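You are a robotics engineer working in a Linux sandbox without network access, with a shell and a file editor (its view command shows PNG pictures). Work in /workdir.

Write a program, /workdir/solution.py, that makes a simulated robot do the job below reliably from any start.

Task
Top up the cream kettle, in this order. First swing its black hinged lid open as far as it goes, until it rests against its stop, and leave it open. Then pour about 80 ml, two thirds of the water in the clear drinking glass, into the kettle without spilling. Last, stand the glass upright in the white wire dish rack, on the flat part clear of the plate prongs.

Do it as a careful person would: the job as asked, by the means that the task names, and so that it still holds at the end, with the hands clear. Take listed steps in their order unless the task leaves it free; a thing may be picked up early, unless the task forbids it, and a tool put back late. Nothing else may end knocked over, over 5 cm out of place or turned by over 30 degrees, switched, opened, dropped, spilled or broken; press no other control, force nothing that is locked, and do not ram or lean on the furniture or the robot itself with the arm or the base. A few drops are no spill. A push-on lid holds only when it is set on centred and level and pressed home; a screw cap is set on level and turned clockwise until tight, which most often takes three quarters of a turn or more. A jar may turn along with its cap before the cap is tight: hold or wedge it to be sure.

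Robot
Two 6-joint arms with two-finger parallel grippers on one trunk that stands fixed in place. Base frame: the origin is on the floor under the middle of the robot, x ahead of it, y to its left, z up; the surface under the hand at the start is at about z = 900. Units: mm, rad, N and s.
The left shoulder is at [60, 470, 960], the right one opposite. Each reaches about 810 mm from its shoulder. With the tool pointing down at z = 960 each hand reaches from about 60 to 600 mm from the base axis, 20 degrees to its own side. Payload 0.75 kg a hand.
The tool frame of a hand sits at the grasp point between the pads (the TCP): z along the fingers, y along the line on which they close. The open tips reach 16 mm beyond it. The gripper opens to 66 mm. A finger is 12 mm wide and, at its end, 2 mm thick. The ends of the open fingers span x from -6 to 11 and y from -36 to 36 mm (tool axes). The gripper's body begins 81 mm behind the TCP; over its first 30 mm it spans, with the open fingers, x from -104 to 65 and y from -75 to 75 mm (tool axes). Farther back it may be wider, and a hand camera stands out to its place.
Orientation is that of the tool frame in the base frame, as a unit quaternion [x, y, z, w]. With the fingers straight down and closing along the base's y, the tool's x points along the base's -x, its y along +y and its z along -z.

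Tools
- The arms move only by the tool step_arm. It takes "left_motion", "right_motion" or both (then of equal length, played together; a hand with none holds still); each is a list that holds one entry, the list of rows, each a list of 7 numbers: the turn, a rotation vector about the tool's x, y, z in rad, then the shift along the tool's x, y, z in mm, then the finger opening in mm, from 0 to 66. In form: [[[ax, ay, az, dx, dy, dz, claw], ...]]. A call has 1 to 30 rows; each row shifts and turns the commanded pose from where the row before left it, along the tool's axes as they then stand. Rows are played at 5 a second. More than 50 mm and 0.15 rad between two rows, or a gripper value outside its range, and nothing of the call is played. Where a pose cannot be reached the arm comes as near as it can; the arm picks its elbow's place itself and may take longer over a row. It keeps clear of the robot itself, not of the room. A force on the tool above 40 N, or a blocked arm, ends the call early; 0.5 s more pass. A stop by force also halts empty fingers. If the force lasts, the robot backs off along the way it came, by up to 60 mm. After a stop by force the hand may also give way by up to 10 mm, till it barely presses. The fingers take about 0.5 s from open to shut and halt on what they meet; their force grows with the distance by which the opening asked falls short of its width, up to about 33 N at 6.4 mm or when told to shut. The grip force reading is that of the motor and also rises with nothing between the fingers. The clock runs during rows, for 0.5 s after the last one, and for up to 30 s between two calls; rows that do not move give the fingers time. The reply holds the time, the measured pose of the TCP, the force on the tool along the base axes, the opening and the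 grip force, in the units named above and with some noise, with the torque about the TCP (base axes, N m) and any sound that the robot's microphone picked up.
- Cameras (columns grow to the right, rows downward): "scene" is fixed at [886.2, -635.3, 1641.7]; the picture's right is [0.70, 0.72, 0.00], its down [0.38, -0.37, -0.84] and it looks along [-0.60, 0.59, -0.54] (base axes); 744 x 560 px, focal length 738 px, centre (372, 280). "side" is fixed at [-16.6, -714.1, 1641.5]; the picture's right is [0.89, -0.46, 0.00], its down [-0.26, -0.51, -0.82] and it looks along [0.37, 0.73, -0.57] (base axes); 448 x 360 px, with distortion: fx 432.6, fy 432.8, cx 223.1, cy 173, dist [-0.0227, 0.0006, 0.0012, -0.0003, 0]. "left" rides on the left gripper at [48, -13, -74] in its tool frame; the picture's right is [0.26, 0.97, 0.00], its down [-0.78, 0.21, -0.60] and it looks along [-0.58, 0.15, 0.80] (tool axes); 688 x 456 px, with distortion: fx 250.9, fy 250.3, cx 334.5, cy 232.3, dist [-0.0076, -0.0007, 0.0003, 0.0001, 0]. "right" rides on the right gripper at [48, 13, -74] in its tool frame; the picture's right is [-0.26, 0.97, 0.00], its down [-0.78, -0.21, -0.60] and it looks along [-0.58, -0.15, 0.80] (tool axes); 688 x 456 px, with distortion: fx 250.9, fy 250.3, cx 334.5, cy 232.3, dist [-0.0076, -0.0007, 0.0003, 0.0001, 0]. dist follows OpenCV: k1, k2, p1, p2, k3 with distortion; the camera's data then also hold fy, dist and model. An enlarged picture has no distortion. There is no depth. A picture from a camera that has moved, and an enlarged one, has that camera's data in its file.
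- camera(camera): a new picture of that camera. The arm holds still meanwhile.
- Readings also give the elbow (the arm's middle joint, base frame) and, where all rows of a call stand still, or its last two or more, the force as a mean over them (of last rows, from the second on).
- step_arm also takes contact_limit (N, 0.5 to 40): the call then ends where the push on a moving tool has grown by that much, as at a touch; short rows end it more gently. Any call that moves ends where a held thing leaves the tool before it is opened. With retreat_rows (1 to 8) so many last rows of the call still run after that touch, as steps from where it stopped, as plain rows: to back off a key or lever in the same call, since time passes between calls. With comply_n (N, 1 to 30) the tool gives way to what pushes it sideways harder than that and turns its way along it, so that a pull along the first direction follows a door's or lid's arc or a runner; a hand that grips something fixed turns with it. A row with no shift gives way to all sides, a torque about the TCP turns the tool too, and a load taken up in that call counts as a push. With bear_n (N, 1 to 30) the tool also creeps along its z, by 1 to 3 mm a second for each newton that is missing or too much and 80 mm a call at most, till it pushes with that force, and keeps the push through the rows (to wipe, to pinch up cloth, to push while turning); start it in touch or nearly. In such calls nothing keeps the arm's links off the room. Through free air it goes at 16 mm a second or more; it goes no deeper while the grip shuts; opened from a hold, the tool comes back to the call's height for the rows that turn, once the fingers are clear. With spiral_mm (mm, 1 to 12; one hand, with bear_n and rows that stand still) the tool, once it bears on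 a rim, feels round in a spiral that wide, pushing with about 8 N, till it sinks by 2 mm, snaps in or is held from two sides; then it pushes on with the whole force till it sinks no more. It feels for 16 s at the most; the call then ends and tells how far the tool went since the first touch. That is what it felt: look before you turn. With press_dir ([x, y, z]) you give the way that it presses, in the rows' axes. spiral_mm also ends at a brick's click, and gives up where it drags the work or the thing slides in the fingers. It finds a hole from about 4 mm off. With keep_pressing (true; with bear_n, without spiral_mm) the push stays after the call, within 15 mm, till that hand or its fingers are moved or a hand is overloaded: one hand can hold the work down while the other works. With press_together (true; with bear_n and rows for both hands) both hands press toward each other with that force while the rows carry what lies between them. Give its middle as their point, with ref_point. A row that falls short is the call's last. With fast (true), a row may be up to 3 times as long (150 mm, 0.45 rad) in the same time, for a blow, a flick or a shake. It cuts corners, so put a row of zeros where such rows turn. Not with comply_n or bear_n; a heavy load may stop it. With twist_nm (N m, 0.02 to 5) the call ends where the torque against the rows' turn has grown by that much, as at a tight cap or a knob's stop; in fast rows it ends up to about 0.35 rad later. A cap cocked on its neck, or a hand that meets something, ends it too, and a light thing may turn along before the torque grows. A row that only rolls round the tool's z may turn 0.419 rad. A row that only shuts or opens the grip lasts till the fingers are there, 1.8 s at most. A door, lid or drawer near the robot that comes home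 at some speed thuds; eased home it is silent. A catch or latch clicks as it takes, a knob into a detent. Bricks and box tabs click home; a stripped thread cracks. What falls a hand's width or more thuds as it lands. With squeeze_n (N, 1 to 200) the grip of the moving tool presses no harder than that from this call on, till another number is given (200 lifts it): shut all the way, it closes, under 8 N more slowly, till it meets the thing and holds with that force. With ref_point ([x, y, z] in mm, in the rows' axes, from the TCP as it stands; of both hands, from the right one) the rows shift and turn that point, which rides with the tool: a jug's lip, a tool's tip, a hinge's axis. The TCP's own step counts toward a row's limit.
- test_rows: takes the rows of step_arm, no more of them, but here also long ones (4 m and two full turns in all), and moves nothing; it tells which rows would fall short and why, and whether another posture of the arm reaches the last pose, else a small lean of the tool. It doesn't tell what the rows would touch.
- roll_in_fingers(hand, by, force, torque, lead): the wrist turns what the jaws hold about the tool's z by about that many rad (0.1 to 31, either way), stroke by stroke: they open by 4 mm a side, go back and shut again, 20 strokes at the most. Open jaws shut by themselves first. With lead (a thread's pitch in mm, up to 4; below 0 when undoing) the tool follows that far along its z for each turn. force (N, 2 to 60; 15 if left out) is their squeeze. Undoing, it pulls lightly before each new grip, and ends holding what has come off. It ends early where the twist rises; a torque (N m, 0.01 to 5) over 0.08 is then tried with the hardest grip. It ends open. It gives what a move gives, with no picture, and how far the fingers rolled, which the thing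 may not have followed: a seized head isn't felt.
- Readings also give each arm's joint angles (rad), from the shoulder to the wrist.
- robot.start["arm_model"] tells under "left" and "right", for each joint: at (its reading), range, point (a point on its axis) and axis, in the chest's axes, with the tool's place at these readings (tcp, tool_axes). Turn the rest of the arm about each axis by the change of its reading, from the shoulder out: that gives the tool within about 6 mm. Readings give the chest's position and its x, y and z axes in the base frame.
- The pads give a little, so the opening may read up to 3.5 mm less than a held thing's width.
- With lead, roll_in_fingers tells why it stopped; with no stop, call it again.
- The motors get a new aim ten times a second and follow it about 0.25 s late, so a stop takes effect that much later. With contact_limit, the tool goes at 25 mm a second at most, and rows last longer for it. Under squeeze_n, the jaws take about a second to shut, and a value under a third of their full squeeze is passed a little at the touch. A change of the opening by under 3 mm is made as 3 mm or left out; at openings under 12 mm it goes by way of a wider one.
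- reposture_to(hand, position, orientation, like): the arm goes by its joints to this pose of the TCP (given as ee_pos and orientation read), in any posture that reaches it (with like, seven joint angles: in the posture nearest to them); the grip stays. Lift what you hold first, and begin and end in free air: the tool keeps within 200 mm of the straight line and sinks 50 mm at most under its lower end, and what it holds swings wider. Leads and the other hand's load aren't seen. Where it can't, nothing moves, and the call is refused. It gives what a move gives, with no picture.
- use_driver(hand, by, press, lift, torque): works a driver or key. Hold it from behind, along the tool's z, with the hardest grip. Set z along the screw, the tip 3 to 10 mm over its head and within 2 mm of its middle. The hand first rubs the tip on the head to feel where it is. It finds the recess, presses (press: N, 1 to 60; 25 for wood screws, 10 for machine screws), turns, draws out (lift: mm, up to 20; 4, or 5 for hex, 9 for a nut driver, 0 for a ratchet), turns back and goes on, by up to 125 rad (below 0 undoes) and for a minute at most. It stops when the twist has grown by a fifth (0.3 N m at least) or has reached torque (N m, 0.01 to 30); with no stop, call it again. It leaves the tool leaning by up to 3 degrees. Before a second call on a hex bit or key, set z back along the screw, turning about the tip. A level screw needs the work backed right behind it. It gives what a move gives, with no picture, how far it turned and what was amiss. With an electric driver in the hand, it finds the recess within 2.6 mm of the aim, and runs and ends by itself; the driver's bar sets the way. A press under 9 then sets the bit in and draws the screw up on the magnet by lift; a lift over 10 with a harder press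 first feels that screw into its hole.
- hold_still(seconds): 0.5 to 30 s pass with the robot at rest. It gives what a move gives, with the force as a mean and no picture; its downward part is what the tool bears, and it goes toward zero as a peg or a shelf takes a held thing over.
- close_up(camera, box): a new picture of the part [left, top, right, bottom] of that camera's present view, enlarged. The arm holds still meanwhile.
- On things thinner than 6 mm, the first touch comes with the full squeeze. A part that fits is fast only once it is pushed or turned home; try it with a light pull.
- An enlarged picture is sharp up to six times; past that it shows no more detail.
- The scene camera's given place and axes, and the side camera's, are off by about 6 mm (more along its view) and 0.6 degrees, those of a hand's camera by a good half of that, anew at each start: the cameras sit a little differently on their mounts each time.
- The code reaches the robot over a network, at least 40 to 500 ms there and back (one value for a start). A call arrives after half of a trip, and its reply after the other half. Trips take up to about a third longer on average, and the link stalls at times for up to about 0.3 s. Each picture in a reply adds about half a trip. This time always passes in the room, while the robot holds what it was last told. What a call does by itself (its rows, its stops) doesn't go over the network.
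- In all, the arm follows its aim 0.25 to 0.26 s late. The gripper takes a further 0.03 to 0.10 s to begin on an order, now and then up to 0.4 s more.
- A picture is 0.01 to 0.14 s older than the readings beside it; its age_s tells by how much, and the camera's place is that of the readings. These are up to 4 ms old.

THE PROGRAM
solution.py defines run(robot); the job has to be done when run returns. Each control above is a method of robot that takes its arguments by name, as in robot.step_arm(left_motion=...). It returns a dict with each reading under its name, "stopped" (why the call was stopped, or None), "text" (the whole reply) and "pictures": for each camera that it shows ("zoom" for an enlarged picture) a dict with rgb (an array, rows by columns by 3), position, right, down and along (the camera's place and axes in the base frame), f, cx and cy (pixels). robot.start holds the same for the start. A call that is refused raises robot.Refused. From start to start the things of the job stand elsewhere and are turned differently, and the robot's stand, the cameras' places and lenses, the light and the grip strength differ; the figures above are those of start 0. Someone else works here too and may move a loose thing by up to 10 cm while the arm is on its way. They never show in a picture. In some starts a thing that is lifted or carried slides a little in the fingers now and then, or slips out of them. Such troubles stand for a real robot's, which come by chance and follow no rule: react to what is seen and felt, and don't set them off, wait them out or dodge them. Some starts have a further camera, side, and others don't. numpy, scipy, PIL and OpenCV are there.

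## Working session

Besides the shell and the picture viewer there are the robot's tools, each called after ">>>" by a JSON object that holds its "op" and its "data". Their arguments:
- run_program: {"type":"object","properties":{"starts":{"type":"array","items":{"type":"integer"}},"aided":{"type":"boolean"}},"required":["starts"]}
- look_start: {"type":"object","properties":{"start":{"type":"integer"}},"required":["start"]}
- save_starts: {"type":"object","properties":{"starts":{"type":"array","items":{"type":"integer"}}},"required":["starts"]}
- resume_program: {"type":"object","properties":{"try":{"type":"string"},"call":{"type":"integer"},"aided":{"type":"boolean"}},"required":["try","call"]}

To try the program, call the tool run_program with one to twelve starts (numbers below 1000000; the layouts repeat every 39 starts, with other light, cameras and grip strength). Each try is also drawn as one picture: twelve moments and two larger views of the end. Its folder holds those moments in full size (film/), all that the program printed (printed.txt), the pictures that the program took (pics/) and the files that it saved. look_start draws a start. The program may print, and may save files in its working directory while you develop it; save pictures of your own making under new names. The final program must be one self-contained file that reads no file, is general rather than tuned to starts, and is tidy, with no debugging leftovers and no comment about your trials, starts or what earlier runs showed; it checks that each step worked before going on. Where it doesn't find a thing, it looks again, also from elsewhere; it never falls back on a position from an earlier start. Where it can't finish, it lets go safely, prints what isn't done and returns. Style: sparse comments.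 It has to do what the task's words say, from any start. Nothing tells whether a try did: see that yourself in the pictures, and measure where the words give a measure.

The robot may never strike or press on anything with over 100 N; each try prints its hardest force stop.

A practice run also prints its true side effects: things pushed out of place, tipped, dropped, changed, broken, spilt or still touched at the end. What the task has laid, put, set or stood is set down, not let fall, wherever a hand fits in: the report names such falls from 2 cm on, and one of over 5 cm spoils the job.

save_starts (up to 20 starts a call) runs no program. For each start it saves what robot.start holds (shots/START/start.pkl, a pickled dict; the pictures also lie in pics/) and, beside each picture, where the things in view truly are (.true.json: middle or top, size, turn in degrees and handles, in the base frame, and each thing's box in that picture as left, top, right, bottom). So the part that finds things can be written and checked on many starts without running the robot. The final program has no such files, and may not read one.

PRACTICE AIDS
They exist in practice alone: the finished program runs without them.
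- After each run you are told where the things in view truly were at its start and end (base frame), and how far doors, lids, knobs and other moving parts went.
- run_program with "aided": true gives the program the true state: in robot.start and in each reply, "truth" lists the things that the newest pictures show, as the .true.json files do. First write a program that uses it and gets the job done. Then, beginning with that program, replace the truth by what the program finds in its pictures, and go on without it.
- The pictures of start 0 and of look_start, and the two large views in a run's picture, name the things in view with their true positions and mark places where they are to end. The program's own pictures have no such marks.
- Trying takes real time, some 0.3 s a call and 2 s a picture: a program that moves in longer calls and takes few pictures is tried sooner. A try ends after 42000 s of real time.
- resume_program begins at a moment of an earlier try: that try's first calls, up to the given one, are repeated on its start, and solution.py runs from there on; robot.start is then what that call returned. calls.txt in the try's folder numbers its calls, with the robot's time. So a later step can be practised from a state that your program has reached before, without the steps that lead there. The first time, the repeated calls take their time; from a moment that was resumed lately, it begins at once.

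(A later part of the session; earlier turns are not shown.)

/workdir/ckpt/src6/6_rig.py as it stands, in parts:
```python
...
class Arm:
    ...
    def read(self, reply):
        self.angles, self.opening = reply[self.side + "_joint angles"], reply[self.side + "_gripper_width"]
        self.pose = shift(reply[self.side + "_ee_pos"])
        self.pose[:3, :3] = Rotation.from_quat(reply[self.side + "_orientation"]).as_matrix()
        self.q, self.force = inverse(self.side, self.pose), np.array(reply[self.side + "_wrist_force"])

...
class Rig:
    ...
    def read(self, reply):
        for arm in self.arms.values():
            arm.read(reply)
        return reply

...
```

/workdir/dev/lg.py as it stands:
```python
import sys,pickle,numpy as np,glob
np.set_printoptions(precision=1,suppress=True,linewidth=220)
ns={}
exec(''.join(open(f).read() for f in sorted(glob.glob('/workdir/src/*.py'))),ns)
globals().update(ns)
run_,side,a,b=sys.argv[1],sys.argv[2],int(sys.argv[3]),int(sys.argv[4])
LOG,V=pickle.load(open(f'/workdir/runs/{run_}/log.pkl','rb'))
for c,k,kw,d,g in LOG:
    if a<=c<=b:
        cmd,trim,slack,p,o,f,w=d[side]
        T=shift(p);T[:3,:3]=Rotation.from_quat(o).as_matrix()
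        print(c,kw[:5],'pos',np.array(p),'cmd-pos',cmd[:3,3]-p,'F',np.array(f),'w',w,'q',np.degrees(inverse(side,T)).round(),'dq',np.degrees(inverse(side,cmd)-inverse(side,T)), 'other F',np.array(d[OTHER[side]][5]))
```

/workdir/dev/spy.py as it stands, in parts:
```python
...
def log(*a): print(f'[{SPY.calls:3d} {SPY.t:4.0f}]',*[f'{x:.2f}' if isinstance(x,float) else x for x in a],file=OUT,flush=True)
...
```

>>> {"op": "run_program", "data": {"starts": [1014,1015,1016,1017,1019,1021,1022,1023,1025,1026,1028,1029], "aided": true}}

```text
start 1014: the program ran to its end; ended at 418 s after 196 calls; force stops 0; side effects: none; picture: runs/028_start1014/film.png
truly, at the start (base frame, mm): kettle lid middle [340.0, -34.0, 1099.0], turned to -0.0 degrees (shut 0.0, open 82.0); drinking glass middle [456.0, 257.0, 956.0], turned 162.0 degrees; kettle middle [342.0, -62.0, 998.0], turned -84.0 degrees; rack top [595.0, 210.0, 928.0], turned -90.0 degrees; sponge middle [450.0, 505.0, 916.0]; mug middle [565.0, -425.0, 947.0], turned -130.0 degrees; steel scourer middle [563.0, 506.0, 915.0]; dishwasher tablet middle [567.0, -532.0, 911.0], turned -86.0 degrees; dishwasher tablet middle [570.0, -570.0, 911.0], turned -83.0 degrees; tablet dish middle [570.0, -570.0, 917.0], turned -86.0 degrees; dishwasher tablet middle [573.0, -608.0, 911.0], turned -80.0 degrees; washing-up liquid middle [665.0, 505.0, 1012.0], turned -15.0 degrees; top kitchen unit drawer middle [484.0, -353.0, 772.0], slid to 0.0 (shut 0.0, open 460.0); kettle switch middle [249.0, -96.0, 922.0], turned to -0.0 degrees (shut 0.0, open 14.0); dishwasher program dial middle [255.0, 240.0, 777.0], turned to 0.0 degrees (shut 0.0, open 240.0)
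truly, at the end (base frame, mm): kettle lid middle [343.0, -83.0, 1156.0], turned to 81.9 degrees (shut 0.0, open 82.0); drinking glass middle [622.0, 310.0, 984.0], turned 155.0 degrees; kettle middle [340.0, -62.0, 998.0], turned -84.0 degrees; rack top [595.0, 210.0, 928.0], turned -90.0 degrees; sponge middle [450.0, 505.0, 916.0]; steel scourer middle [563.0, 506.0, 915.0]; mug middle [565.0, -425.0, 947.0], turned -130.0 degrees; dishwasher tablet middle [567.0, -532.0, 911.0], turned -86.0 degrees; dishwasher tablet middle [570.0, -570.0, 911.0], turned -83.0 degrees; tablet dish middle [570.0, -570.0, 917.0], turned -86.0 degrees; dishwasher tablet middle [573.0, -608.0, 911.0], turned -80.0 degrees; washing-up liquid middle [665.0, 505.0, 1012.0], turned -15.0 degrees; dishwasher program dial middle [255.0, 240.0, 777.0], turned to 0.0 degrees (shut 0.0, open 240.0); kettle switch middle [247.0, -96.0, 922.0], turned to 0.0 degrees (shut 0.0, open 14.0); top kitchen unit drawer middle [484.0, -353.0, 772.0], slid to 0.0 (shut 0.0, open 460.0)
truly, parts that move: kettle lid turns from 0 (shut) to 82 (open) degrees: -0 at the start, -0 to 82 on the way, 81.9 at the end; top kitchen unit drawer slides from 0 (shut) to 460 (open) mm: 0 at the start, 0 to 0 on the way, 0 at the end; kettle switch turns from 0 (shut) to 14 (open) degrees: -0 at the start, -0 to -0 on the way, 0 at the end; dishwasher program dial turns from 0 (shut) to 240 (open) degrees: 0 at the start, 0 to 0 on the way, 0 at the end; soap pump slides from 0 (shut) to 13 (open) mm: -0 at the start, -0 to -0 on the way, -0 at the end
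Poured 80 of 119 ml.

start 1015: the program ran to its end; ended at 388 s after 215 calls; force stops 0; side effects: none; picture: runs/028_start1015/film.png
truly, at the start (base frame, mm): kettle lid middle [411.0, 17.0, 1099.0], turned to -0.0 degrees (shut 0.0, open 82.0); drinking glass middle [415.0, 157.0, 956.0], turned 78.0 degrees; kettle middle [410.0, -11.0, 998.0], turned -90.0 degrees; rack top [595.0, 310.0, 928.0], turned -90.0 degrees; sponge middle [450.0, 605.0, 916.0]; dishwasher tablet middle [570.0, -470.0, 911.0], turned -83.0 degrees; dishwasher tablet middle [567.0, -432.0, 911.0], turned -86.0 degrees; tablet dish middle [570.0, -470.0, 917.0], turned -86.0 degrees; dishwasher tablet middle [573.0, -508.0, 911.0], turned -80.0 degrees; mug middle [565.0, -325.0, 947.0], turned -130.0 degrees; steel scourer middle [563.0, 606.0, 915.0]; dishwasher program dial middle [255.0, 340.0, 777.0], turned to 0.0 degrees (shut 0.0, open 240.0); washing-up liquid middle [665.0, 605.0, 1012.0], turned -15.0 degrees; carrot end middle [615.0, -665.0, 914.0], turned -80.0 degrees; carrot end middle [595.0, -700.0, 918.0], turned 50.0 degrees; teaspoon middle [665.0, -510.0, 907.0], turned -82.0 degrees
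truly, at the end (base frame, mm): kettle lid middle [409.0, -33.0, 1156.0], turned to 81.9 degrees (shut 0.0, open 82.0); drinking glass middle [622.0, 439.0, 984.0], turned -91.0 degrees; kettle middle [409.0, -11.0, 998.0], turned -90.0 degrees; rack top [595.0, 310.0, 928.0], turned -90.0 degrees; sponge middle [450.0, 605.0, 916.0]; dishwasher tablet middle [570.0, -470.0, 911.0], turned -83.0 degrees; dishwasher tablet middle [567.0, -432.0, 911.0], turned -86.0 degrees; tablet dish middle [570.0, -470.0, 917.0], turned -86.0 degrees; dishwasher tablet middle [573.0, -508.0, 911.0], turned -80.0 degrees; steel scourer middle [563.0, 606.0, 915.0]; mug middle [565.0, -325.0, 947.0], turned -130.0 degrees; washing-up liquid middle [665.0, 605.0, 1012.0], turned -15.0 degrees; carrot end middle [615.0, -665.0, 914.0], turned -80.0 degrees; carrot end middle [595.0, -700.0, 918.0], turned 50.0 degrees
truly, parts that move: kettle lid turns from 0 (shut) to 82 (open) degrees: -0 at the start, -0 to 82 on the way, 81.9 at the end; dishwasher program dial turns from 0 (shut) to 240 (open) degrees: 0 at the start, 0 to 0 on the way, 0 at the end; kettle switch turns from 0 (shut) to 14 (open) degrees: -0 at the start, -0 to -0 on the way, 0 at the end; top kitchen unit drawer slides from 0 (shut) to 460 (open) mm: 0 at the start, 0 to 0 on the way, 0 at the end; soap pump slides from 0 (shut) to 13 (open) mm: -0 at the start, -0 to -0 on the way, -0 at the end
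Poured 77 of 122 ml.

start 1016: the program ran to its end; ended at 442 s after 192 calls; force stops 0; side effects: none; picture: runs/028_start1016/film.png
truly, at the start (base frame, mm): kettle lid middle [349.0, -18.0, 1099.0], turned to -0.0 degrees (shut 0.0, open 82.0); drinking glass middle [327.0, 255.0, 956.0], turned -120.0 degrees; kettle middle [357.0, -45.0, 998.0], turned -72.0 degrees; rack top [595.0, 260.0, 928.0], turned -90.0 degrees; sponge middle [450.0, 555.0, 916.0]; mug middle [565.0, -375.0, 947.0], turned -130.0 degrees; dishwasher tablet middle [567.0, -482.0, 911.0], turned -86.0 degrees; steel scourer middle [563.0, 556.0, 915.0]; dishwasher tablet middle [570.0, -520.0, 911.0], turned -83.0 degrees; tablet dish middle [570.0, -520.0, 917.0], turned -86.0 degrees; dishwasher tablet middle [573.0, -558.0, 911.0], turned -80.0 degrees; washing-up liquid middle [665.0, 555.0, 1012.0], turned -15.0 degrees; dishwasher program dial middle [255.0, 290.0, 777.0], turned to 0.0 degrees (shut 0.0, open 240.0); kettle switch middle [272.0, -97.0, 922.0], turned to -0.0 degrees (shut 0.0, open 14.0)
truly, at the end (base frame, mm): kettle lid middle [363.0, -65.0, 1156.0], turned to 81.9 degrees (shut 0.0, open 82.0); drinking glass middle [620.0, 389.0, 984.0], turned -48.0 degrees; kettle middle [356.0, -44.0, 998.0], turned -73.0 degrees; rack top [595.0, 260.0, 928.0], turned -90.0 degrees; sponge middle [450.0, 555.0, 916.0]; mug middle [565.0, -375.0, 947.0], turned -130.0 degrees; dishwasher tablet middle [567.0, -482.0, 911.0], turned -86.0 degrees; steel scourer middle [563.0, 556.0, 915.0]; dishwasher tablet middle [570.0, -520.0, 911.0], turned -83.0 degrees; tablet dish middle [570.0, -520.0, 917.0], turned -86.0 degrees; dishwasher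 tablet middle [573.0, -558.0, 911.0], turned -80.0 degrees; washing-up liquid middle [665.0, 555.0, 1012.0], turned -15.0 degrees; dishwasher program dial middle [255.0, 290.0, 777.0], turned to 0.0 degrees (shut 0.0, open 240.0); kettle switch middle [271.0, -96.0, 922.0], turned to 0.0 degrees (shut 0.0, open 14.0)
truly, parts that move: kettle lid turns from 0 (shut) to 82 (open) degrees: -0 at the start, -0 to 82 on the way, 81.9 at the end; dishwasher program dial turns from 0 (shut) to 240 (open) degrees: 0 at the start, 0 to 0 on the way, 0 at the end; kettle switch turns from 0 (shut) to 14 (open) degrees: -0 at the start, -0 to -0 on the way, 0 at the end; top kitchen unit drawer slides from 0 (shut) to 460 (open) mm: 0 at the start, 0 to 0 on the way, 0 at the end; dishwasher start button slides from 0 (shut) to 2 (open) mm: -0 at the start, -0 to -0 on the way, -0 at the end; dishwasher power button slides from 0 (shut) to 2 (open) mm: -0 at the start, -0 to -0 on the way, -0 at the end; soap pump slides from 0 (shut) to 13 (open) mm: -0 at the start, -0 to -0 on the way, -0 at the end
Poured 89 of 121 ml.

start 1017: the program ran to its end; ended at 521 s after 245 calls; force stops 0; side effects: none; picture: runs/028_start1017/film.png
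truly, at the start (base frame, mm): kettle lid middle [362.0, -107.0, 1099.0], turned to -0.0 degrees (shut 0.0, open 82.0); drinking glass middle [410.0, 198.0, 956.0], turned 101.0 degrees; kettle middle [334.0, -101.0, 998.0], turned 169.0 degrees; rack top [595.0, 310.0, 928.0], turned -90.0 degrees; sponge middle [450.0, 605.0, 916.0]; dishwasher tablet middle [567.0, -432.0, 911.0], turned -86.0 degrees; dishwasher tablet middle [570.0, -470.0, 911.0], turned -83.0 degrees; tablet dish middle [570.0, -470.0, 917.0], turned -86.0 degrees; dishwasher tablet middle [573.0, -508.0, 911.0], turned -80.0 degrees; mug middle [565.0, -325.0, 947.0], turned -130.0 degrees; steel scourer middle [563.0, 606.0, 915.0]; dishwasher program dial middle [255.0, 340.0, 777.0], turned to 0.0 degrees (shut 0.0, open 240.0); washing-up liquid middle [665.0, 605.0, 1012.0], turned -15.0 degrees; carrot end middle [615.0, -665.0, 914.0], turned -80.0 degrees; carrot end middle [595.0, -700.0, 918.0], turned 50.0 degrees
truly, at the end (base frame, mm): kettle lid middle [308.0, -88.0, 1156.0], turned to 81.9 degrees (shut 0.0, open 82.0); drinking glass middle [624.0, 440.0, 984.0], turned 173.0 degrees; kettle middle [329.0, -93.0, 998.0], turned 165.0 degrees; rack top [595.0, 310.0, 928.0], turned -90.0 degrees; sponge middle [450.0, 605.0, 916.0]; dishwasher tablet middle [567.0, -432.0, 911.0], turned -86.0 degrees; dishwasher tablet middle [570.0, -470.0, 911.0], turned -83.0 degrees; tablet dish middle [570.0, -470.0, 917.0], turned -86.0 degrees; dishwasher tablet middle [573.0, -508.0, 911.0], turned -80.0 degrees; steel scourer middle [563.0, 606.0, 915.0]; mug middle [565.0, -325.0, 947.0], turned -130.0 degrees; dishwasher program dial middle [255.0, 340.0, 777.0], turned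 to 0.0 degrees (shut 0.0, open 240.0); washing-up liquid middle [665.0, 605.0, 1012.0], turned -15.0 degrees; carrot end middle [615.0, -665.0, 914.0], turned -80.0 degrees; carrot end middle [595.0, -700.0, 918.0], turned 50.0 degrees
truly, parts that move: kettle lid turns from 0 (shut) to 82 (open) degrees: -0 at the start, -0 to 82 on the way, 81.9 at the end; dishwasher program dial turns from 0 (shut) to 240 (open) degrees: 0 at the start, 0 to 0 on the way, 0 at the end; kettle switch turns from 0 (shut) to 14 (open) degrees: -0 at the start, -0 to -0 on the way, 0 at the end; soap pump slides from 0 (shut) to 13 (open) mm: -0 at the start, -0 to -0 on the way, -0 at the end
Setback: the lid did not stay open
Poured 81 of 121 ml.

start 1019: the program ran to its end; ended at 376 s after 198 calls; force stops 0; side effects: none; picture: runs/028_start1019/film.png
truly, at the start (base frame, mm): kettle lid middle [369.0, 9.0, 1099.0], turned to -0.0 degrees (shut 0.0, open 82.0); drinking glass middle [369.0, 242.0, 956.0], turned 150.0 degrees; kettle middle [350.0, -11.0, 998.0], turned -132.0 degrees; rack top [595.0, 360.0, 928.0], turned -90.0 degrees; sponge middle [450.0, 655.0, 916.0]; dishwasher tablet middle [573.0, -458.0, 911.0], turned -80.0 degrees; dishwasher tablet middle [570.0, -420.0, 911.0], turned -83.0 degrees; tablet dish middle [570.0, -420.0, 917.0], turned -86.0 degrees; dishwasher tablet middle [567.0, -382.0, 911.0], turned -86.0 degrees; dishwasher program dial middle [255.0, 390.0, 777.0], turned to 0.0 degrees (shut 0.0, open 240.0); steel scourer middle [563.0, 656.0, 915.0]; mug middle [565.0, -275.0, 947.0], turned -130.0 degrees; carrot end middle [595.0, -650.0, 918.0], turned 50.0 degrees; carrot end middle [615.0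, -615.0, 914.0], turned -80.0 degrees; side plate middle [615.0, -640.0, 910.0], turned -90.0 degrees; washing-up liquid middle [665.0, 655.0, 1012.0], turned -15.0 degrees
truly, at the end (base frame, mm): kettle lid middle [334.0, -29.0, 1156.0], turned to 81.9 degrees (shut 0.0, open 82.0); drinking glass middle [624.0, 460.0, 984.0], turned -145.0 degrees; kettle middle [348.0, -12.0, 998.0], turned -131.0 degrees; rack top [595.0, 360.0, 928.0], turned -90.0 degrees; sponge middle [450.0, 655.0, 916.0]; dishwasher tablet middle [573.0, -458.0, 911.0], turned -80.0 degrees; dishwasher tablet middle [570.0, -420.0, 911.0], turned -83.0 degrees; tablet dish middle [570.0, -420.0, 917.0], turned -86.0 degrees; dishwasher tablet middle [567.0, -382.0, 911.0], turned -86.0 degrees; dishwasher program dial middle [255.0, 390.0, 777.0], turned to 0.0 degrees (shut 0.0, open 240.0); steel scourer middle [563.0, 656.0, 915.0]; mug middle [565.0, -275.0, 947.0], turned -130.0 degrees; carrot end middle [595.0, -650.0, 918.0], turned 50.0 degrees; carrot end middle [615.0, -615.0, 914.0], turned -80.0 degrees; side plate middle [615.0, -640.0, 910.0], turned -90.0 degrees; washing-up liquid middle [665.0, 655.0, 1012.0], turned -15.0 degrees
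truly, parts that move: kettle lid turns from 0 (shut) to 82 (open) degrees: -0 at the start, -0 to 82 on the way, 81.9 at the end; dishwasher program dial turns from 0 (shut) to 240 (open) degrees: 0 at the start, 0 to 0 on the way, 0 at the end; kettle switch turns from 0 (shut) to 14 (open) degrees: -0 at the start, -0 to -0 on the way, 0 at the end; top kitchen unit drawer slides from 0 (shut) to 460 (open) mm: 0 at the start, 0 to 0 on the way, 0 at the end
Poured 79 of 124 ml.

start 1021: the program ran to its end; ended at 440 s after 200 calls; force stops 0; side effects: none; picture: runs/028_start1021/film.png
truly, at the start (base frame, mm): kettle lid middle [378.0, -55.0, 1099.0], turned to -0.0 degrees (shut 0.0, open 82.0); drinking glass middle [367.0, 320.0, 956.0], turned 115.0 degrees; kettle middle [351.0, -46.0, 998.0], turned 164.0 degrees; rack top [595.0, 310.0, 928.0], turned -90.0 degrees; sponge middle [450.0, 605.0, 916.0]; dishwasher tablet middle [567.0, -432.0, 911.0], turned -86.0 degrees; dishwasher tablet middle [570.0, -470.0, 911.0], turned -83.0 degrees; tablet dish middle [570.0, -470.0, 917.0], turned -86.0 degrees; dishwasher tablet middle [573.0, -508.0, 911.0], turned -80.0 degrees; steel scourer middle [563.0, 606.0, 915.0]; mug middle [565.0, -325.0, 947.0], turned -130.0 degrees; dishwasher program dial middle [255.0, 340.0, 777.0], turned to 0.0 degrees (shut 0.0, open 240.0); washing-up liquid middle [665.0, 605.0, 1012.0], turned -15.0 degrees; carrot end middle [615.0, -665.0, 914.0], turned -80.0 degrees; carrot end middle [595.0, -700.0, 918.0], turned 50.0 degrees
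truly, at the end (base frame, mm): kettle lid middle [327.0, -40.0, 1156.0], turned to 82.0 degrees (shut 0.0, open 82.0); drinking glass middle [622.0, 440.0, 984.0], turned 170.0 degrees; kettle middle [348.0, -46.0, 998.0], turned 164.0 degrees; rack top [595.0, 310.0, 928.0], turned -90.0 degrees; sponge middle [450.0, 605.0, 916.0]; dishwasher tablet middle [570.0, -470.0, 911.0], turned -83.0 degrees; dishwasher tablet middle [567.0, -432.0, 911.0], turned -86.0 degrees; tablet dish middle [570.0, -470.0, 917.0], turned -86.0 degrees; dishwasher tablet middle [573.0, -508.0, 911.0], turned -80.0 degrees; mug middle [565.0, -325.0, 947.0], turned -130.0 degrees; steel scourer middle [563.0, 606.0, 915.0]; dishwasher program dial middle [255.0, 340.0, 777.0], turned to 0.0 degrees (shut 0.0, open 240.0); washing-up liquid middle [665.0, 605.0, 1012.0], turned -15.0 degrees; carrot end middle [615.0, -665.0, 914.0], turned -80.0 degrees; carrot end middle [595.0, -700.0, 918.0], turned 50.0 degrees; teaspoon middle [665.0, -510.0, 907.0], turned -82.0 degrees
truly, parts that move: kettle lid turns from 0 (shut) to 82 (open) degrees: -0 at the start, -0 to 82 on the way, 82 at the end; dishwasher program dial turns from 0 (shut) to 240 (open) degrees: 0 at the start, 0 to 0 on the way, 0 at the end; kettle switch turns from 0 (shut) to 14 (open) degrees: -0 at the start, -0 to -0 on the way, 0 at the end; dishwasher power button slides from 0 (shut) to 2 (open) mm: -0 at the start, -0 to -0 on the way, -0 at the end; top kitchen unit drawer slides from 0 (shut) to 460 (open) mm: 0 at the start, 0 to 0 on the way, 0 at the end; dishwasher start button slides from 0 (shut) to 2 (open) mm: -0 at the start, -0 to -0 on the way, -0 at the end; soap pump slides from 0 (shut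) to 13 (open) mm: -0 at the start, -0 to -0 on the way, -0 at the end
Poured 73 of 120 ml.

start 1022: the program ran to its end; ended at 333 s after 186 calls; force stops 0; side effects: none; picture: runs/028_start1022/film.png
truly, at the start (base frame, mm): kettle lid middle [430.0, 21.0, 1099.0], turned to -0.0 degrees (shut 0.0, open 82.0); drinking glass middle [334.0, 263.0, 956.0], turned 116.0 degrees; kettle middle [403.0, 30.0, 998.0], turned 162.0 degrees; rack top [645.0, 360.0, 928.0], turned -90.0 degrees; sponge middle [500.0, 655.0, 916.0]; dishwasher program dial middle [305.0, 390.0, 777.0], turned to 0.0 degrees (shut 0.0, open 240.0); dishwasher tablet middle [623.0, -458.0, 911.0], turned -80.0 degrees; dishwasher tablet middle [620.0, -420.0, 911.0], turned -83.0 degrees; tablet dish middle [620.0, -420.0, 917.0], turned -86.0 degrees; dishwasher tablet middle [617.0, -382.0, 911.0], turned -86.0 degrees; kettle switch middle [411.0, 129.0, 922.0], turned to -0.0 degrees (shut 0.0, open 14.0); steel scourer middle [613.0, 656.0, 915.0]; mug middle [615.0, -275.0, 947.0], turned -130.0 degrees
truly, at the end (base frame, mm): kettle lid middle [379.0, 35.0, 1156.0], turned to 81.9 degrees (shut 0.0, open 82.0); drinking glass middle [671.0, 489.0, 984.0], turned -176.0 degrees; kettle middle [400.0, 29.0, 998.0], turned 162.0 degrees; rack top [645.0, 360.0, 928.0], turned -90.0 degrees; sponge middle [500.0, 655.0, 916.0]; dishwasher program dial middle [305.0, 390.0, 777.0], turned to 0.0 degrees (shut 0.0, open 240.0); dishwasher tablet middle [623.0, -458.0, 911.0], turned -80.0 degrees; dishwasher tablet middle [620.0, -420.0, 911.0], turned -83.0 degrees; tablet dish middle [620.0, -420.0, 917.0], turned -86.0 degrees; dishwasher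 tablet middle [617.0, -382.0, 911.0], turned -86.0 degrees; kettle switch middle [407.0, 128.0, 922.0], turned to 0.0 degrees (shut 0.0, open 14.0); steel scourer middle [613.0, 656.0, 915.0]; mug middle [615.0, -275.0, 947.0], turned -130.0 degrees
truly, parts that move: kettle lid turns from 0 (shut) to 82 (open) degrees: -0 at the start, -0 to 82 on the way, 81.9 at the end; dishwasher program dial turns from 0 (shut) to 240 (open) degrees: 0 at the start, 0 to 0 on the way, 0 at the end; kettle switch turns from 0 (shut) to 14 (open) degrees: -0 at the start, -0 to -0 on the way, 0 at the end; dishwasher start button slides from 0 (shut) to 2 (open) mm: -0 at the start, -0 to -0 on the way, -0 at the end; top kitchen unit drawer slides from 0 (shut) to 460 (open) mm: 0 at the start, 0 to 0 on the way, 0 at the end; soap pump slides from 0 (shut) to 13 (open) mm: -0 at the start, -0 to -0 on the way, -0 at the end
Poured 77 of 122 ml.

start 1023: the program ran to its end; ended at 334 s after 188 calls; force stops 0; side effects: none; picture: runs/028_start1023/film.png
truly, at the start (base frame, mm): kettle lid middle [379.0, 37.0, 1099.0], turned to -0.0 degrees (shut 0.0, open 82.0); drinking glass middle [350.0, 217.0, 956.0], turned 120.0 degrees; kettle middle [362.0, 15.0, 998.0], turned -127.0 degrees; rack top [595.0, 260.0, 928.0], turned -90.0 degrees; sponge middle [450.0, 555.0, 916.0]; mug middle [565.0, -375.0, 947.0], turned -130.0 degrees; dishwasher tablet middle [567.0, -482.0, 911.0], turned -86.0 degrees; steel scourer middle [563.0, 556.0, 915.0]; dishwasher tablet middle [570.0, -520.0, 911.0], turned -83.0 degrees; tablet dish middle [570.0, -520.0, 917.0], turned -86.0 degrees; dishwasher tablet middle [573.0, -558.0, 911.0], turned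 -80.0 degrees; washing-up liquid middle [665.0, 555.0, 1012.0], turned -15.0 degrees
truly, at the end (base frame, mm): kettle lid middle [349.0, -4.0, 1156.0], turned to 81.9 degrees (shut 0.0, open 82.0); drinking glass middle [622.0, 388.0, 984.0], turned -168.0 degrees; kettle middle [361.0, 14.0, 998.0], turned -126.0 degrees; rack top [595.0, 260.0, 928.0], turned -90.0 degrees; sponge middle [450.0, 555.0, 916.0]; dishwasher tablet middle [567.0, -482.0, 911.0], turned -86.0 degrees; mug middle [565.0, -375.0, 947.0], turned -130.0 degrees; steel scourer middle [563.0, 556.0, 915.0]; dishwasher tablet middle [570.0, -520.0, 911.0], turned -83.0 degrees; tablet dish middle [570.0, -520.0, 917.0], turned -86.0 degrees; dishwasher tablet middle [573.0, -558.0, 911.0], turned -80.0 degrees; washing-up liquid middle [665.0, 555.0, 1012.0], turned -15.0 degrees
truly, parts that move: kettle lid turns from 0 (shut) to 82 (open) degrees: -0 at the start, -0 to 82 on the way, 81.9 at the end; kettle switch turns from 0 (shut) to 14 (open) degrees: -0 at the start, -0 to -0 on the way, 0 at the end; dishwasher start button slides from 0 (shut) to 2 (open) mm: -0 at the start, -0 to -0 on the way, -0 at the end; top kitchen unit drawer slides from 0 (shut) to 460 (open) mm: 0 at the start, 0 to 0 on the way, 0 at the end; soap pump slides from 0 (shut) to 13 (open) mm: -0 at the start, -0 to -0 on the way, -0 at the end
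Poured 78 of 122 ml.

start 1025: the program ran to its end; ended at 459 s after 224 calls; force stops 0; side effects: none; picture: runs/028_start1025/film.png
truly, at the start (base frame, mm): kettle lid middle [340.0, 67.0, 1099.0], turned to -0.0 degrees (shut 0.0, open 82.0); drinking glass middle [351.0, 310.0, 956.0], turned 172.0 degrees; kettle middle [354.0, 43.0, 998.0], turned -59.0 degrees; rack top [595.0, 310.0, 928.0], turned -90.0 degrees; sponge middle [450.0, 605.0, 916.0]; dishwasher tablet middle [567.0, -432.0, 911.0], turned -86.0 degrees; dishwasher tablet middle [570.0, -470.0, 911.0], turned -83.0 degrees; tablet dish middle [570.0, -470.0, 917.0], turned -86.0 degrees; dishwasher tablet middle [573.0, -508.0, 911.0], turned -80.0 degrees; mug middle [565.0, -325.0, 947.0], turned -130.0 degrees; steel scourer middle [563.0, 606.0, 915.0]; dishwasher program dial middle [255.0, 340.0, 777.0], turned to 0.0 degrees (shut 0.0, open 240.0); washing-up liquid middle [665.0, 605.0, 1012.0], turned -15.0 degrees; carrot end middle [615.0, -665.0, 914.0], turned -80.0 degrees; carrot end middle [595.0, -700.0, 918.0], turned 50.0 degrees
truly, at the end (base frame, mm): kettle lid middle [364.0, 120.0, 1156.0], turned to 81.8 degrees (shut 0.0, open 82.0); drinking glass middle [621.0, 441.0, 984.0], turned -107.0 degrees; kettle middle [353.0, 139.0, 998.0], turned -60.0 degrees; rack top [595.0, 310.0, 928.0], turned -90.0 degrees; sponge middle [450.0, 605.0, 916.0]; dishwasher tablet middle [567.0, -432.0, 911.0], turned -86.0 degrees; dishwasher tablet middle [570.0, -470.0, 911.0], turned -83.0 degrees; tablet dish middle [570.0, -470.0, 917.0], turned -86.0 degrees; dishwasher tablet middle [573.0, -508.0, 911.0], turned -80.0 degrees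; steel scourer middle [563.0, 606.0, 915.0]; mug middle [565.0, -325.0, 947.0], turned -130.0 degrees; dishwasher program dial middle [255.0, 340.0, 777.0], turned to 0.0 degrees (shut 0.0, open 240.0); washing-up liquid middle [665.0, 605.0, 1012.0], turned -15.0 degrees; carrot end middle [615.0, -665.0, 914.0], turned -80.0 degrees; carrot end middle [595.0, -700.0, 918.0], turned 50.0 degrees
truly, parts that move: kettle lid turns from 0 (shut) to 82 (open) degrees: -0 at the start, -0 to 82 on the way, 81.8 at the end; dishwasher program dial turns from 0 (shut) to 240 (open) degrees: 0 at the start, 0 to 0 on the way, 0 at the end; kettle switch turns from 0 (shut) to 14 (open) degrees: -0 at the start, -0 to -0 on the way, 0 at the end; dishwasher start button slides from 0 (shut) to 2 (open) mm: -0 at the start, -0 to -0 on the way, -0 at the end; soap pump slides from 0 (shut) to 13 (open) mm: -0 at the start, -0 to -0 on the way, -0 at the end
Setback: the kettle is not where it was
Poured 76 of 123 ml.

start 1026: the program ran to its end; ended at 549 s after 259 calls; force stops 0; side effects: none; picture: runs/028_start1026/film.png
truly, at the start (base frame, mm): kettle lid middle [380.0, -24.0, 1099.0], turned to -0.0 degrees (shut 0.0, open 82.0); drinking glass middle [438.0, 134.0, 956.0], turned 41.0 degrees; kettle middle [387.0, -52.0, 998.0], turned -76.0 degrees; rack top [595.0, 310.0, 928.0], turned -90.0 degrees; sponge middle [450.0, 605.0, 916.0]; dishwasher tablet middle [567.0, -432.0, 911.0], turned -86.0 degrees; dishwasher tablet middle [570.0, -470.0, 911.0], turned -83.0 degrees; tablet dish middle [570.0, -470.0, 917.0], turned -86.0 degrees; dishwasher tablet middle [573.0, -508.0, 911.0], turned -80.0 degrees; mug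 middle [565.0, -325.0, 947.0], turned -130.0 degrees; steel scourer middle [563.0, 606.0, 915.0]; dishwasher program dial middle [255.0, 340.0, 777.0], turned to 0.0 degrees (shut 0.0, open 240.0); washing-up liquid middle [665.0, 605.0, 1012.0], turned -15.0 degrees; kettle switch middle [299.0, -98.0, 922.0], turned to -0.0 degrees (shut 0.0, open 14.0); carrot end middle [615.0, -665.0, 914.0], turned -80.0 degrees; carrot end middle [595.0, -700.0, 918.0], turned 50.0 degrees
truly, at the end (base frame, mm): kettle lid middle [380.0, -161.0, 1156.0], turned to 81.8 degrees (shut 0.0, open 82.0); drinking glass middle [622.0, 439.0, 984.0], turned -143.0 degrees; kettle middle [374.0, -141.0, 998.0], turned -75.0 degrees; rack top [595.0, 310.0, 928.0], turned -90.0 degrees; sponge middle [450.0, 605.0, 916.0]; dishwasher tablet middle [567.0, -432.0, 911.0], turned -86.0 degrees; dishwasher tablet middle [570.0, -470.0, 911.0], turned -83.0 degrees; tablet dish middle [570.0, -470.0, 917.0], turned -86.0 degrees; kettle switch middle [286.0, -188.0, 922.0], turned to 0.0 degrees (shut 0.0, open 14.0); dishwasher tablet middle [573.0, -508.0, 911.0], turned -80.0 degrees; mug middle [565.0, -325.0, 947.0], turned -130.0 degrees; steel scourer middle [563.0, 606.0, 915.0]; dishwasher program dial middle [255.0, 340.0, 777.0], turned to 0.0 degrees (shut 0.0, open 240.0); washing-up liquid middle [665.0, 605.0, 1012.0], turned -15.0 degrees; carrot end middle [615.0, -665.0, 914.0], turned -80.0 degrees; carrot end middle [595.0, -700.0, 918.0], turned 50.0 degrees
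truly, parts that move: kettle lid turns from 0 (shut) to 82 (open) degrees: -0 at the start, -0 to 82 on the way, 81.8 at the end; dishwasher program dial turns from 0 (shut) to 240 (open) degrees: 0 at the start, 0 to 0 on the way, 0 at the end; kettle switch turns from 0 (shut) to 14 (open) degrees: -0 at the start, -0 to -0 on the way, 0 at the end; top kitchen unit drawer slides from 0 (shut) to 460 (open) mm: 0 at the start, 0 to 0 on the way, 0 at the end; soap pump slides from 0 (shut) to 13 (open) mm: -0 at the start, -0 to -0 on the way, -0 at the end
Setback: the kettle is not where it was
Poured 81 of 123 ml.

start 1028: the program ran to its end; ended at 429 s after 199 calls; force stops 0; side effects: none; picture: runs/028_start1028/film.png
truly, at the start (base frame, mm): kettle lid middle [377.0, 10.0, 1099.0], turned to -0.0 degrees (shut 0.0, open 82.0); drinking glass middle [274.0, 250.0, 956.0], turned -10.0 degrees; kettle middle [369.0, 37.0, 998.0], turned 108.0 degrees; rack top [595.0, 310.0, 928.0], turned -90.0 degrees; sponge middle [450.0, 605.0, 916.0]; dishwasher tablet middle [567.0, -432.0, 911.0], turned -86.0 degrees; dishwasher tablet middle [570.0, -470.0, 911.0], turned -83.0 degrees; tablet dish middle [570.0, -470.0, 917.0], turned -86.0 degrees; dishwasher tablet middle [573.0, -508.0, 911.0], turned -80.0 degrees; mug middle [565.0, -325.0, 947.0], turned -130.0 degrees; steel scourer middle [563.0, 606.0, 915.0]; dishwasher program dial middle [255.0, 340.0, 777.0], turned to 0.0 degrees (shut 0.0, open 240.0); washing-up liquid middle [665.0, 605.0, 1012.0], turned -15.0 degrees; carrot end middle [615.0, -665.0, 914.0], turned -80.0 degrees; carrot end middle [595.0, -700.0, 918.0], turned 50.0 degrees
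truly, at the end (base frame, mm): kettle lid middle [366.0, 55.0, 1156.0], turned to 81.9 degrees (shut 0.0, open 82.0); drinking glass middle [623.0, 439.0, 984.0], turned 71.0 degrees; kettle middle [372.0, 34.0, 998.0], turned 106.0 degrees; rack top [595.0, 310.0, 928.0], turned -90.0 degrees; sponge middle [450.0, 605.0, 916.0]; dishwasher tablet middle [567.0, -432.0, 911.0], turned -86.0 degrees; dishwasher tablet middle [570.0, -470.0, 911.0], turned -83.0 degrees; tablet dish middle [570.0, -470.0, 917.0], turned -86.0 degrees; dishwasher tablet middle [573.0, -508.0, 911.0], turned -80.0 degrees; steel scourer middle [563.0, 606.0, 915.0]; mug middle [565.0, -325.0, 947.0], turned -130.0 degrees; dishwasher power button middle [264.0, 400.0, 771.0], slid to -0.0 (shut 0.0, open 2.0); dishwasher program dial middle [255.0, 340.0, 777.0], turned to 0.0 degrees (shut 0.0, open 240.0); washing-up liquid middle [665.0, 605.0, 1012.0], turned -15.0 degrees
truly, parts that move: kettle lid turns from 0 (shut) to 82 (open) degrees: -0 at the start, -0 to 82 on the way, 81.9 at the end; dishwasher program dial turns from 0 (shut) to 240 (open) degrees: 0 at the start, 0 to 0 on the way, 0 at the end; kettle switch turns from 0 (shut) to 14 (open) degrees: -0 at the start, -0 to -0 on the way, 0 at the end; top kitchen unit drawer slides from 0 (shut) to 460 (open) mm: 0 at the start, 0 to 0 on the way, 0 at the end; dishwasher start button slides from 0 (shut) to 2 (open) mm: -0 at the start, -0 to -0 on the way, -0 at the end; dishwasher power button slides from 0 (shut) to 2 (open) mm: -0 at the start, -0 to -0 on the way, -0 at the end; soap pump slides from 0 (shut) to 13 (open) mm: -0 at the start, -0 to -0 on the way, -0 at the end
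Poured 79 of 121 ml.

start 1029: the program ran to its end; ended at 447 s after 190 calls; force stops 0; side effects: none; picture: runs/028_start1029/film.png
truly, at the start (base frame, mm): kettle lid middle [334.0, 56.0, 1099.0], turned to -0.0 degrees (shut 0.0, open 82.0); drinking glass middle [416.0, 328.0, 956.0], turned 95.0 degrees; kettle middle [355.0, 37.0, 998.0], turned -41.0 degrees; rack top [595.0, 310.0, 928.0], turned -90.0 degrees; sponge middle [450.0, 605.0, 916.0]; dishwasher tablet middle [570.0, -470.0, 911.0], turned -83.0 degrees; dishwasher tablet middle [567.0, -432.0, 911.0], turned -86.0 degrees; tablet dish middle [570.0, -470.0, 917.0], turned -86.0 degrees; dishwasher tablet middle [573.0, -508.0, 911.0], turned -80.0 degrees; mug middle [565.0, -325.0, 947.0], turned -130.0 degrees; steel scourer middle [563.0, 606.0, 915.0]; washing-up liquid middle [665.0, 605.0, 1012.0], turned -15.0 degrees; carrot end middle [615.0, -665.0, 914.0], turned -80.0 degrees; carrot end middle [595.0, -700.0, 918.0], turned 50.0 degrees; teaspoon middle [665.0, -510.0, 907.0], turned -82.0 degrees
truly, at the end (base frame, mm): kettle lid middle [371.0, 24.0, 1156.0], turned to 81.9 degrees (shut 0.0, open 82.0); drinking glass middle [623.0, 441.0, 984.0], turned 152.0 degrees; kettle middle [354.0, 38.0, 998.0], turned -41.0 degrees; rack top [595.0, 310.0, 928.0], turned -90.0 degrees; sponge middle [450.0, 605.0, 916.0]; dishwasher tablet middle [567.0, -432.0, 911.0], turned -86.0 degrees; dishwasher tablet middle [570.0, -470.0, 911.0], turned -83.0 degrees; tablet dish middle [570.0, -470.0, 917.0], turned -86.0 degrees; dishwasher tablet middle [573.0, -508.0, 911.0], turned -80.0 degrees; steel scourer middle [563.0, 606.0, 915.0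]; mug middle [565.0, -325.0, 947.0], turned -130.0 degrees; washing-up liquid middle [665.0, 605.0, 1012.0], turned -15.0 degrees; carrot end middle [615.0, -665.0, 914.0], turned -80.0 degrees; carrot end middle [595.0, -700.0, 918.0], turned 50.0 degrees
truly, parts that move: kettle lid turns from 0 (shut) to 82 (open) degrees: -0 at the start, -0 to 82 on the way, 81.9 at the end; kettle switch turns from 0 (shut) to 14 (open) degrees: -0 at the start, -0 to -0 on the way, 0 at the end; dishwasher program dial turns from 0 (shut) to 240 (open) degrees: 0 at the start, 0 to 0 on the way, 0 at the end; dishwasher start button slides from 0 (shut) to 2 (open) mm: -0 at the start, -0 to -0 on the way, -0 at the end; soap pump slides from 0 (shut) to 13 (open) mm: -0 at the start, -0 to -0 on the way, -0 at the end
Poured 84 of 120 ml.
```

```bash
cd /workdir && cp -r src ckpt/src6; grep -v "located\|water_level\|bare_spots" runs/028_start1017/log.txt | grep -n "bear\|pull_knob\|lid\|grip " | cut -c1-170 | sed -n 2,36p
```

```text
18:[ 15   37]   see 3 left read_lid lid 0.83
19:[ 15   37]   see 4 left read_lid lid 0.55
20:[ 15   37]   see 5 right read_lid lid 0.89
21:[ 15   37]   see 6 right read_lid lid 0.85
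22:[ 15   37]   see 7 scene* read_lid lid 0.99
23:[ 15   37] read_lid -> None cpu 0 K [1. 0.] 0 lid -0.00 0 G [1.  0.2] [410.0, 198.0, 956.0] 0
24:[ 15   37] study_kettle -> None cpu 5 K [1. 0.] 0 lid -0.00 0 G [1.  0.2] [410.0, 198.0, 956.0] 0
25:[ 15   37] find rack kettle glass -> None cpu 12 K [1. 0.] 0 lid -0.00 0 G [1.  0.2] [410.0, 198.0, 956.0] 0
27:[ 17   46]   see 8 right still_there rack 0.66 lid 0.64 glass 0.24! fingers 0.24!
28:[ 18   46]   see 9 scene* <genexpr> rack 0.63 kettle 0.86 lid 0.99 glass 0.59
29:[ 24   62]   see 10 left still_there kettle 0.60 lid 0.84 fingers 0.70
30:[ 29   70] press_on right 36 -> True cpu 0 F 0.00 22.80 K [ 1. -0.] 0 lid -0.00 0 G [ 2.  -0.7] [410.0, 198.0, 956.0] 0
31:[ 30   71] bear right -> (array([ -0.,  -0., -13.]), array([ 408.3, -128.5, 1093.6])) cpu 0
32:[ 31   72] bear right -> (array([ -0.,  -0., -16.]), array([ 408.3, -128.6, 1093.6])) cpu 0
33:[ 32   73] bear right -> (array([ -0.,  -0., -19.]), array([ 408.3, -128.7, 1093.5])) cpu 0
34:[ 33   74] bear right -> (array([ -0.,  -0., -22.]), array([ 408.3, -128.7, 1093.5])) cpu 0
35:[ 36   79]   see 11 left still_there kettle 0.56 lid 0.67 fingers 0.70
36:[ 39   85] grip left -> 22.90 cpu 0 F 33.20 22.90 K [ 1. -0.] 0 lid 0.00 0 G [ 2.1 -0.7] [410.0, 198.0, 956.0] 0
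37:[ 40   86] bear left -> (array([-1.3,  0.3,  6.9]), array([ 375.4, -109.6, 1126.7])) cpu 0
38:[ 41   87] bear left -> (array([-1.8,  0.4,  9.3]), array([ 375.3, -109.6, 1126.7])) cpu 0
39:[ 42   88] bear left -> (array([-2.3,  0.5, 11.8]), array([ 375.2, -109.6, 1126.8])) cpu 0
40:[ 43   89] bear left -> (array([-2.8,  0.6, 14.2]), array([ 368.5, -111.2, 1149.7])) cpu 0
41:[ 51  104] pull_knob left -> None cpu 0 F 31.60 23.50 K [ 5. -4.] 2 lid 72.60 82 G [ 2.1 -0.7] [410.0, 198.0, 956.0] 0
42:[ 53  107] grip left -> 38.10 cpu 0 F 0.00 22.80 K [ 5. -3.] 3 lid 2.90 82 G [ 2.1 -0.7] [410.0, 198.0, 956.0] 0
43:[ 58  124] swing_lid -> None cpu 2 F 0.10 23.00 K [ 5. -3.] 3 lid 2.90 82 G [ 2.1 -0.7] [410.0, 198.0, 956.0] 0
44:[ 61  135] grip right -> 65.90 cpu 0 F 0.00 0.10 K [ 5. -3.] 3 lid 2.90 82 G [ 2.1 -0.7] [410.0, 198.0, 956.0] 0
45:[ 62  137] grip left -> 65.90 cpu 0 K [ 5. -3.] 3 lid 2.90 82 G [ 2.1 -0.7] [410.0, 198.0, 956.0] 0
48:[ 65  143]   see 12 scene* read_lid lid 1.00
49:[ 65  143]   see 13 left read_lid lid 0.81
50:[ 65  143] read_lid -> None cpu 0 K [1. 0.] 0 lid 2.90 2 G [ 1.9 -0.8] [410.0, 198.0, 956.0] 0
51:[ 65  143] review_lid -> None cpu 1 K [1. 0.] 0 lid 2.90 2 G [ 1.9 -0.8] [410.0, 198.0, 956.0] 0
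52:[ 66  150] regroup -> None cpu 0 K [1. 0.] 0 lid 2.90 2 G [ 1.9 -0.8] [410.0, 198.0, 956.0] 0
54:[ 69  158]   see 14 right still_there rack 0.67 lid 0.40! glass 0.34 fingers 0.25!
55:[ 70  158]   see 15 scene* <genexpr> rack 0.73 kettle 0.90 lid 0.75 glass 0.61
56:[ 74  171]   see 16 left still_there rack 0.86 kettle 0.66 lid 0.81 fingers 0.63
```

```bash
cd /workdir/dev && python lg.py 028_start1017 left 42 53 | cut -c1-150; python - <<'E'
import pickle,glob,re,numpy as np
for d in sorted(glob.glob('/workdir/runs/02[78]_start*')):
    txt=open(d+'/log.txt').read()
    print(d.split('/')[-1][4:], [(x.group(1)[0],x.group(2),x.group(3)) for x in re.finditer(r'pull_knob (\w+) ->.*K (\[.*?\] -?\d+) lid ([\d.]+)',txt)],end=' | ')
E
```

```text
42 left_ pos [ 375.2 -109.6 1126.8] cmd-pos [-10.    7.2  66.7] F [  0.2   8.6 -17. ] w 22.9 q [-66.  26.  63.  27.  30. -27.] dq [-0.5 -4.2 -1.6  1. 
43 left_ pos [ 368.5 -111.2 1149.7] cmd-pos [-5.2  9.8 53.1] F [ -1.9   3.7 -10.8] w 22.2 q [-66.  24.  62.  28.  30. -28.] dq [ 0.  -3.6 -1.1  0.3 -1
44 left_ pos [ 368.1 -111.  1149.9] cmd-pos [-1.5  4.5 21.7] F [-1.7  5.7 -2. ] w 21.8 q [-66.  24.  62.  28.  30. -28.] dq [ 0.1 -1.5 -0.4 -0.4 -0.3 
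45 left_ pos [ 357.7 -108.  1158.3] cmd-pos [-2.8 10.3 29.3] F [  9.6 -28.4   4.9] w 21.8 q [-68.  22.  66.  43.  28. -38.] dq [ 0.1 -2.8  0.2 -0.  -0
46 left_ pos [ 336.3 -104.7 1174.2] cmd-pos [-2.  12.  29.1] F [  8.3 -21.7   2.7] w 20.7 q [-71.  19.  71.  59.  27. -50.] dq [ 0.1 -2.9  0.4  0.6 -0
47 left_ pos [ 320.1 -100.6 1180.5] cmd-pos [-3.7 12.4 29.2] F [ 10.  -26.    2.8] w 20.4 q [-73.  17.  76.  74.  27. -61.] dq [-0.2 -2.9  0.2  0.2  0
48 left_ pos [ 310.2  -96.  1183.3] cmd-pos [-6.9 10.5 28.2] F [ 10.4 -24.6   1.7] w 20.4 q [-75.  16.  79.  84.  28. -70.] dq [-0.5 -2.8  0.1 -0.4  0
49 left_ pos [ 303.4  -94.  1184.6] cmd-pos [-8.  10.  26.9] F [ 11.6 -24.3   2.4] w 20.4 q [-76.  15.  81.  89.  30. -73.] dq [-0.6 -2.9  0.5  0.5  0
50 left_ pos [ 298.8  -91.8 1185.7] cmd-pos [-7.5  8.5 25.5] F [ 10.2 -22.2   3.6] w 20.4 q [-77.  14.  82.  91.  30. -75.] dq [-0.5 -2.6  0.3  0.7  0
51 left_ pos [ 296.9  -91.2 1185.9] cmd-pos [-9.6  8.6 24.8] F [ 11.1 -22.9   2.1] w 20.4 q [-77.  14.  83.  95.  31. -78.] dq [-0.8 -2.7  0.4  0.   0
52 left_ pos [ 296.8  -91.1 1186. ] cmd-pos [ 0.1  5.9 18.3] F [-0.6  2.7 -3.8] w 20.4 q [-77.  14.  83.  94.  31. -77.] dq [ 0.1 -1.3 -0.4  0.4  0.2 
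53 left_ pos [ 297.1  -90.6 1186.6] cmd-pos [-0.2  5.4 17.7] F [ 0.   2.9 -2.8] w 38.1 q [-77.  14.  83.  94.  31. -77.] dq [ 0.1 -1.3 -0.4  0.7  0.2 
start10 [('l', '[3. 1.] 0', '82.00')] | start13 [('l', '[ 3. -3.] 2', '82.00')] | start17 [('r', '[ 3. -1.] -2', '82.00')] | start20 [('r', '[0. 1.] 0', '82.00')] | start23 [('l', '[-5. -2.] 3', '82.00')] | start30 [('r', '[-0.  3.] 1', '82.00')] | start31 [('l', '[ 1. -3.] 0', '82.00')] | start35 [('l', '[2. 0.] 0', '82.00')] | start36 [('r', '[-0. -2.] 0', '82.00')] | start38 [('r', '[2. 2.] 0', '82.00')] | start4 [('l', '[4. 2.] 1', '82.00')] | start6 [('l', '[-0.  1.] 1', '82.00')] | start1014 [('r', '[-3.  3.] 0', '82.00')] | start1015 [('r', '[ 4. -4.] 0', '82.00')] | start1016 [('r', '[2. 1.] 0', '82.00')] | start1017 [('l', '[ 5. -4.] 2', '72.60'), ('l', '[ 3. -2.] 1', '82.00')] | start1019 [('r', '[ 4. -0.] -1', '82.00')] | start1021 [('l', '[10. -4.] 0', '82.00')] | start1022 [('l', '[ 7. -4.] -1', '82.00')] | start1023 [('r', '[6. 0.] -1', '82.00')] | start1025 [('r', '[-2.  5.] 3', '82.00')] | start1026 [('r', '[ 4. -4.] 0', '82.00')] | start1028 [('l', '[-1. -2.] 2', '82.00')] | start1029 [('r', '[ 2. -4.] 0', '82.00')] | 
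```

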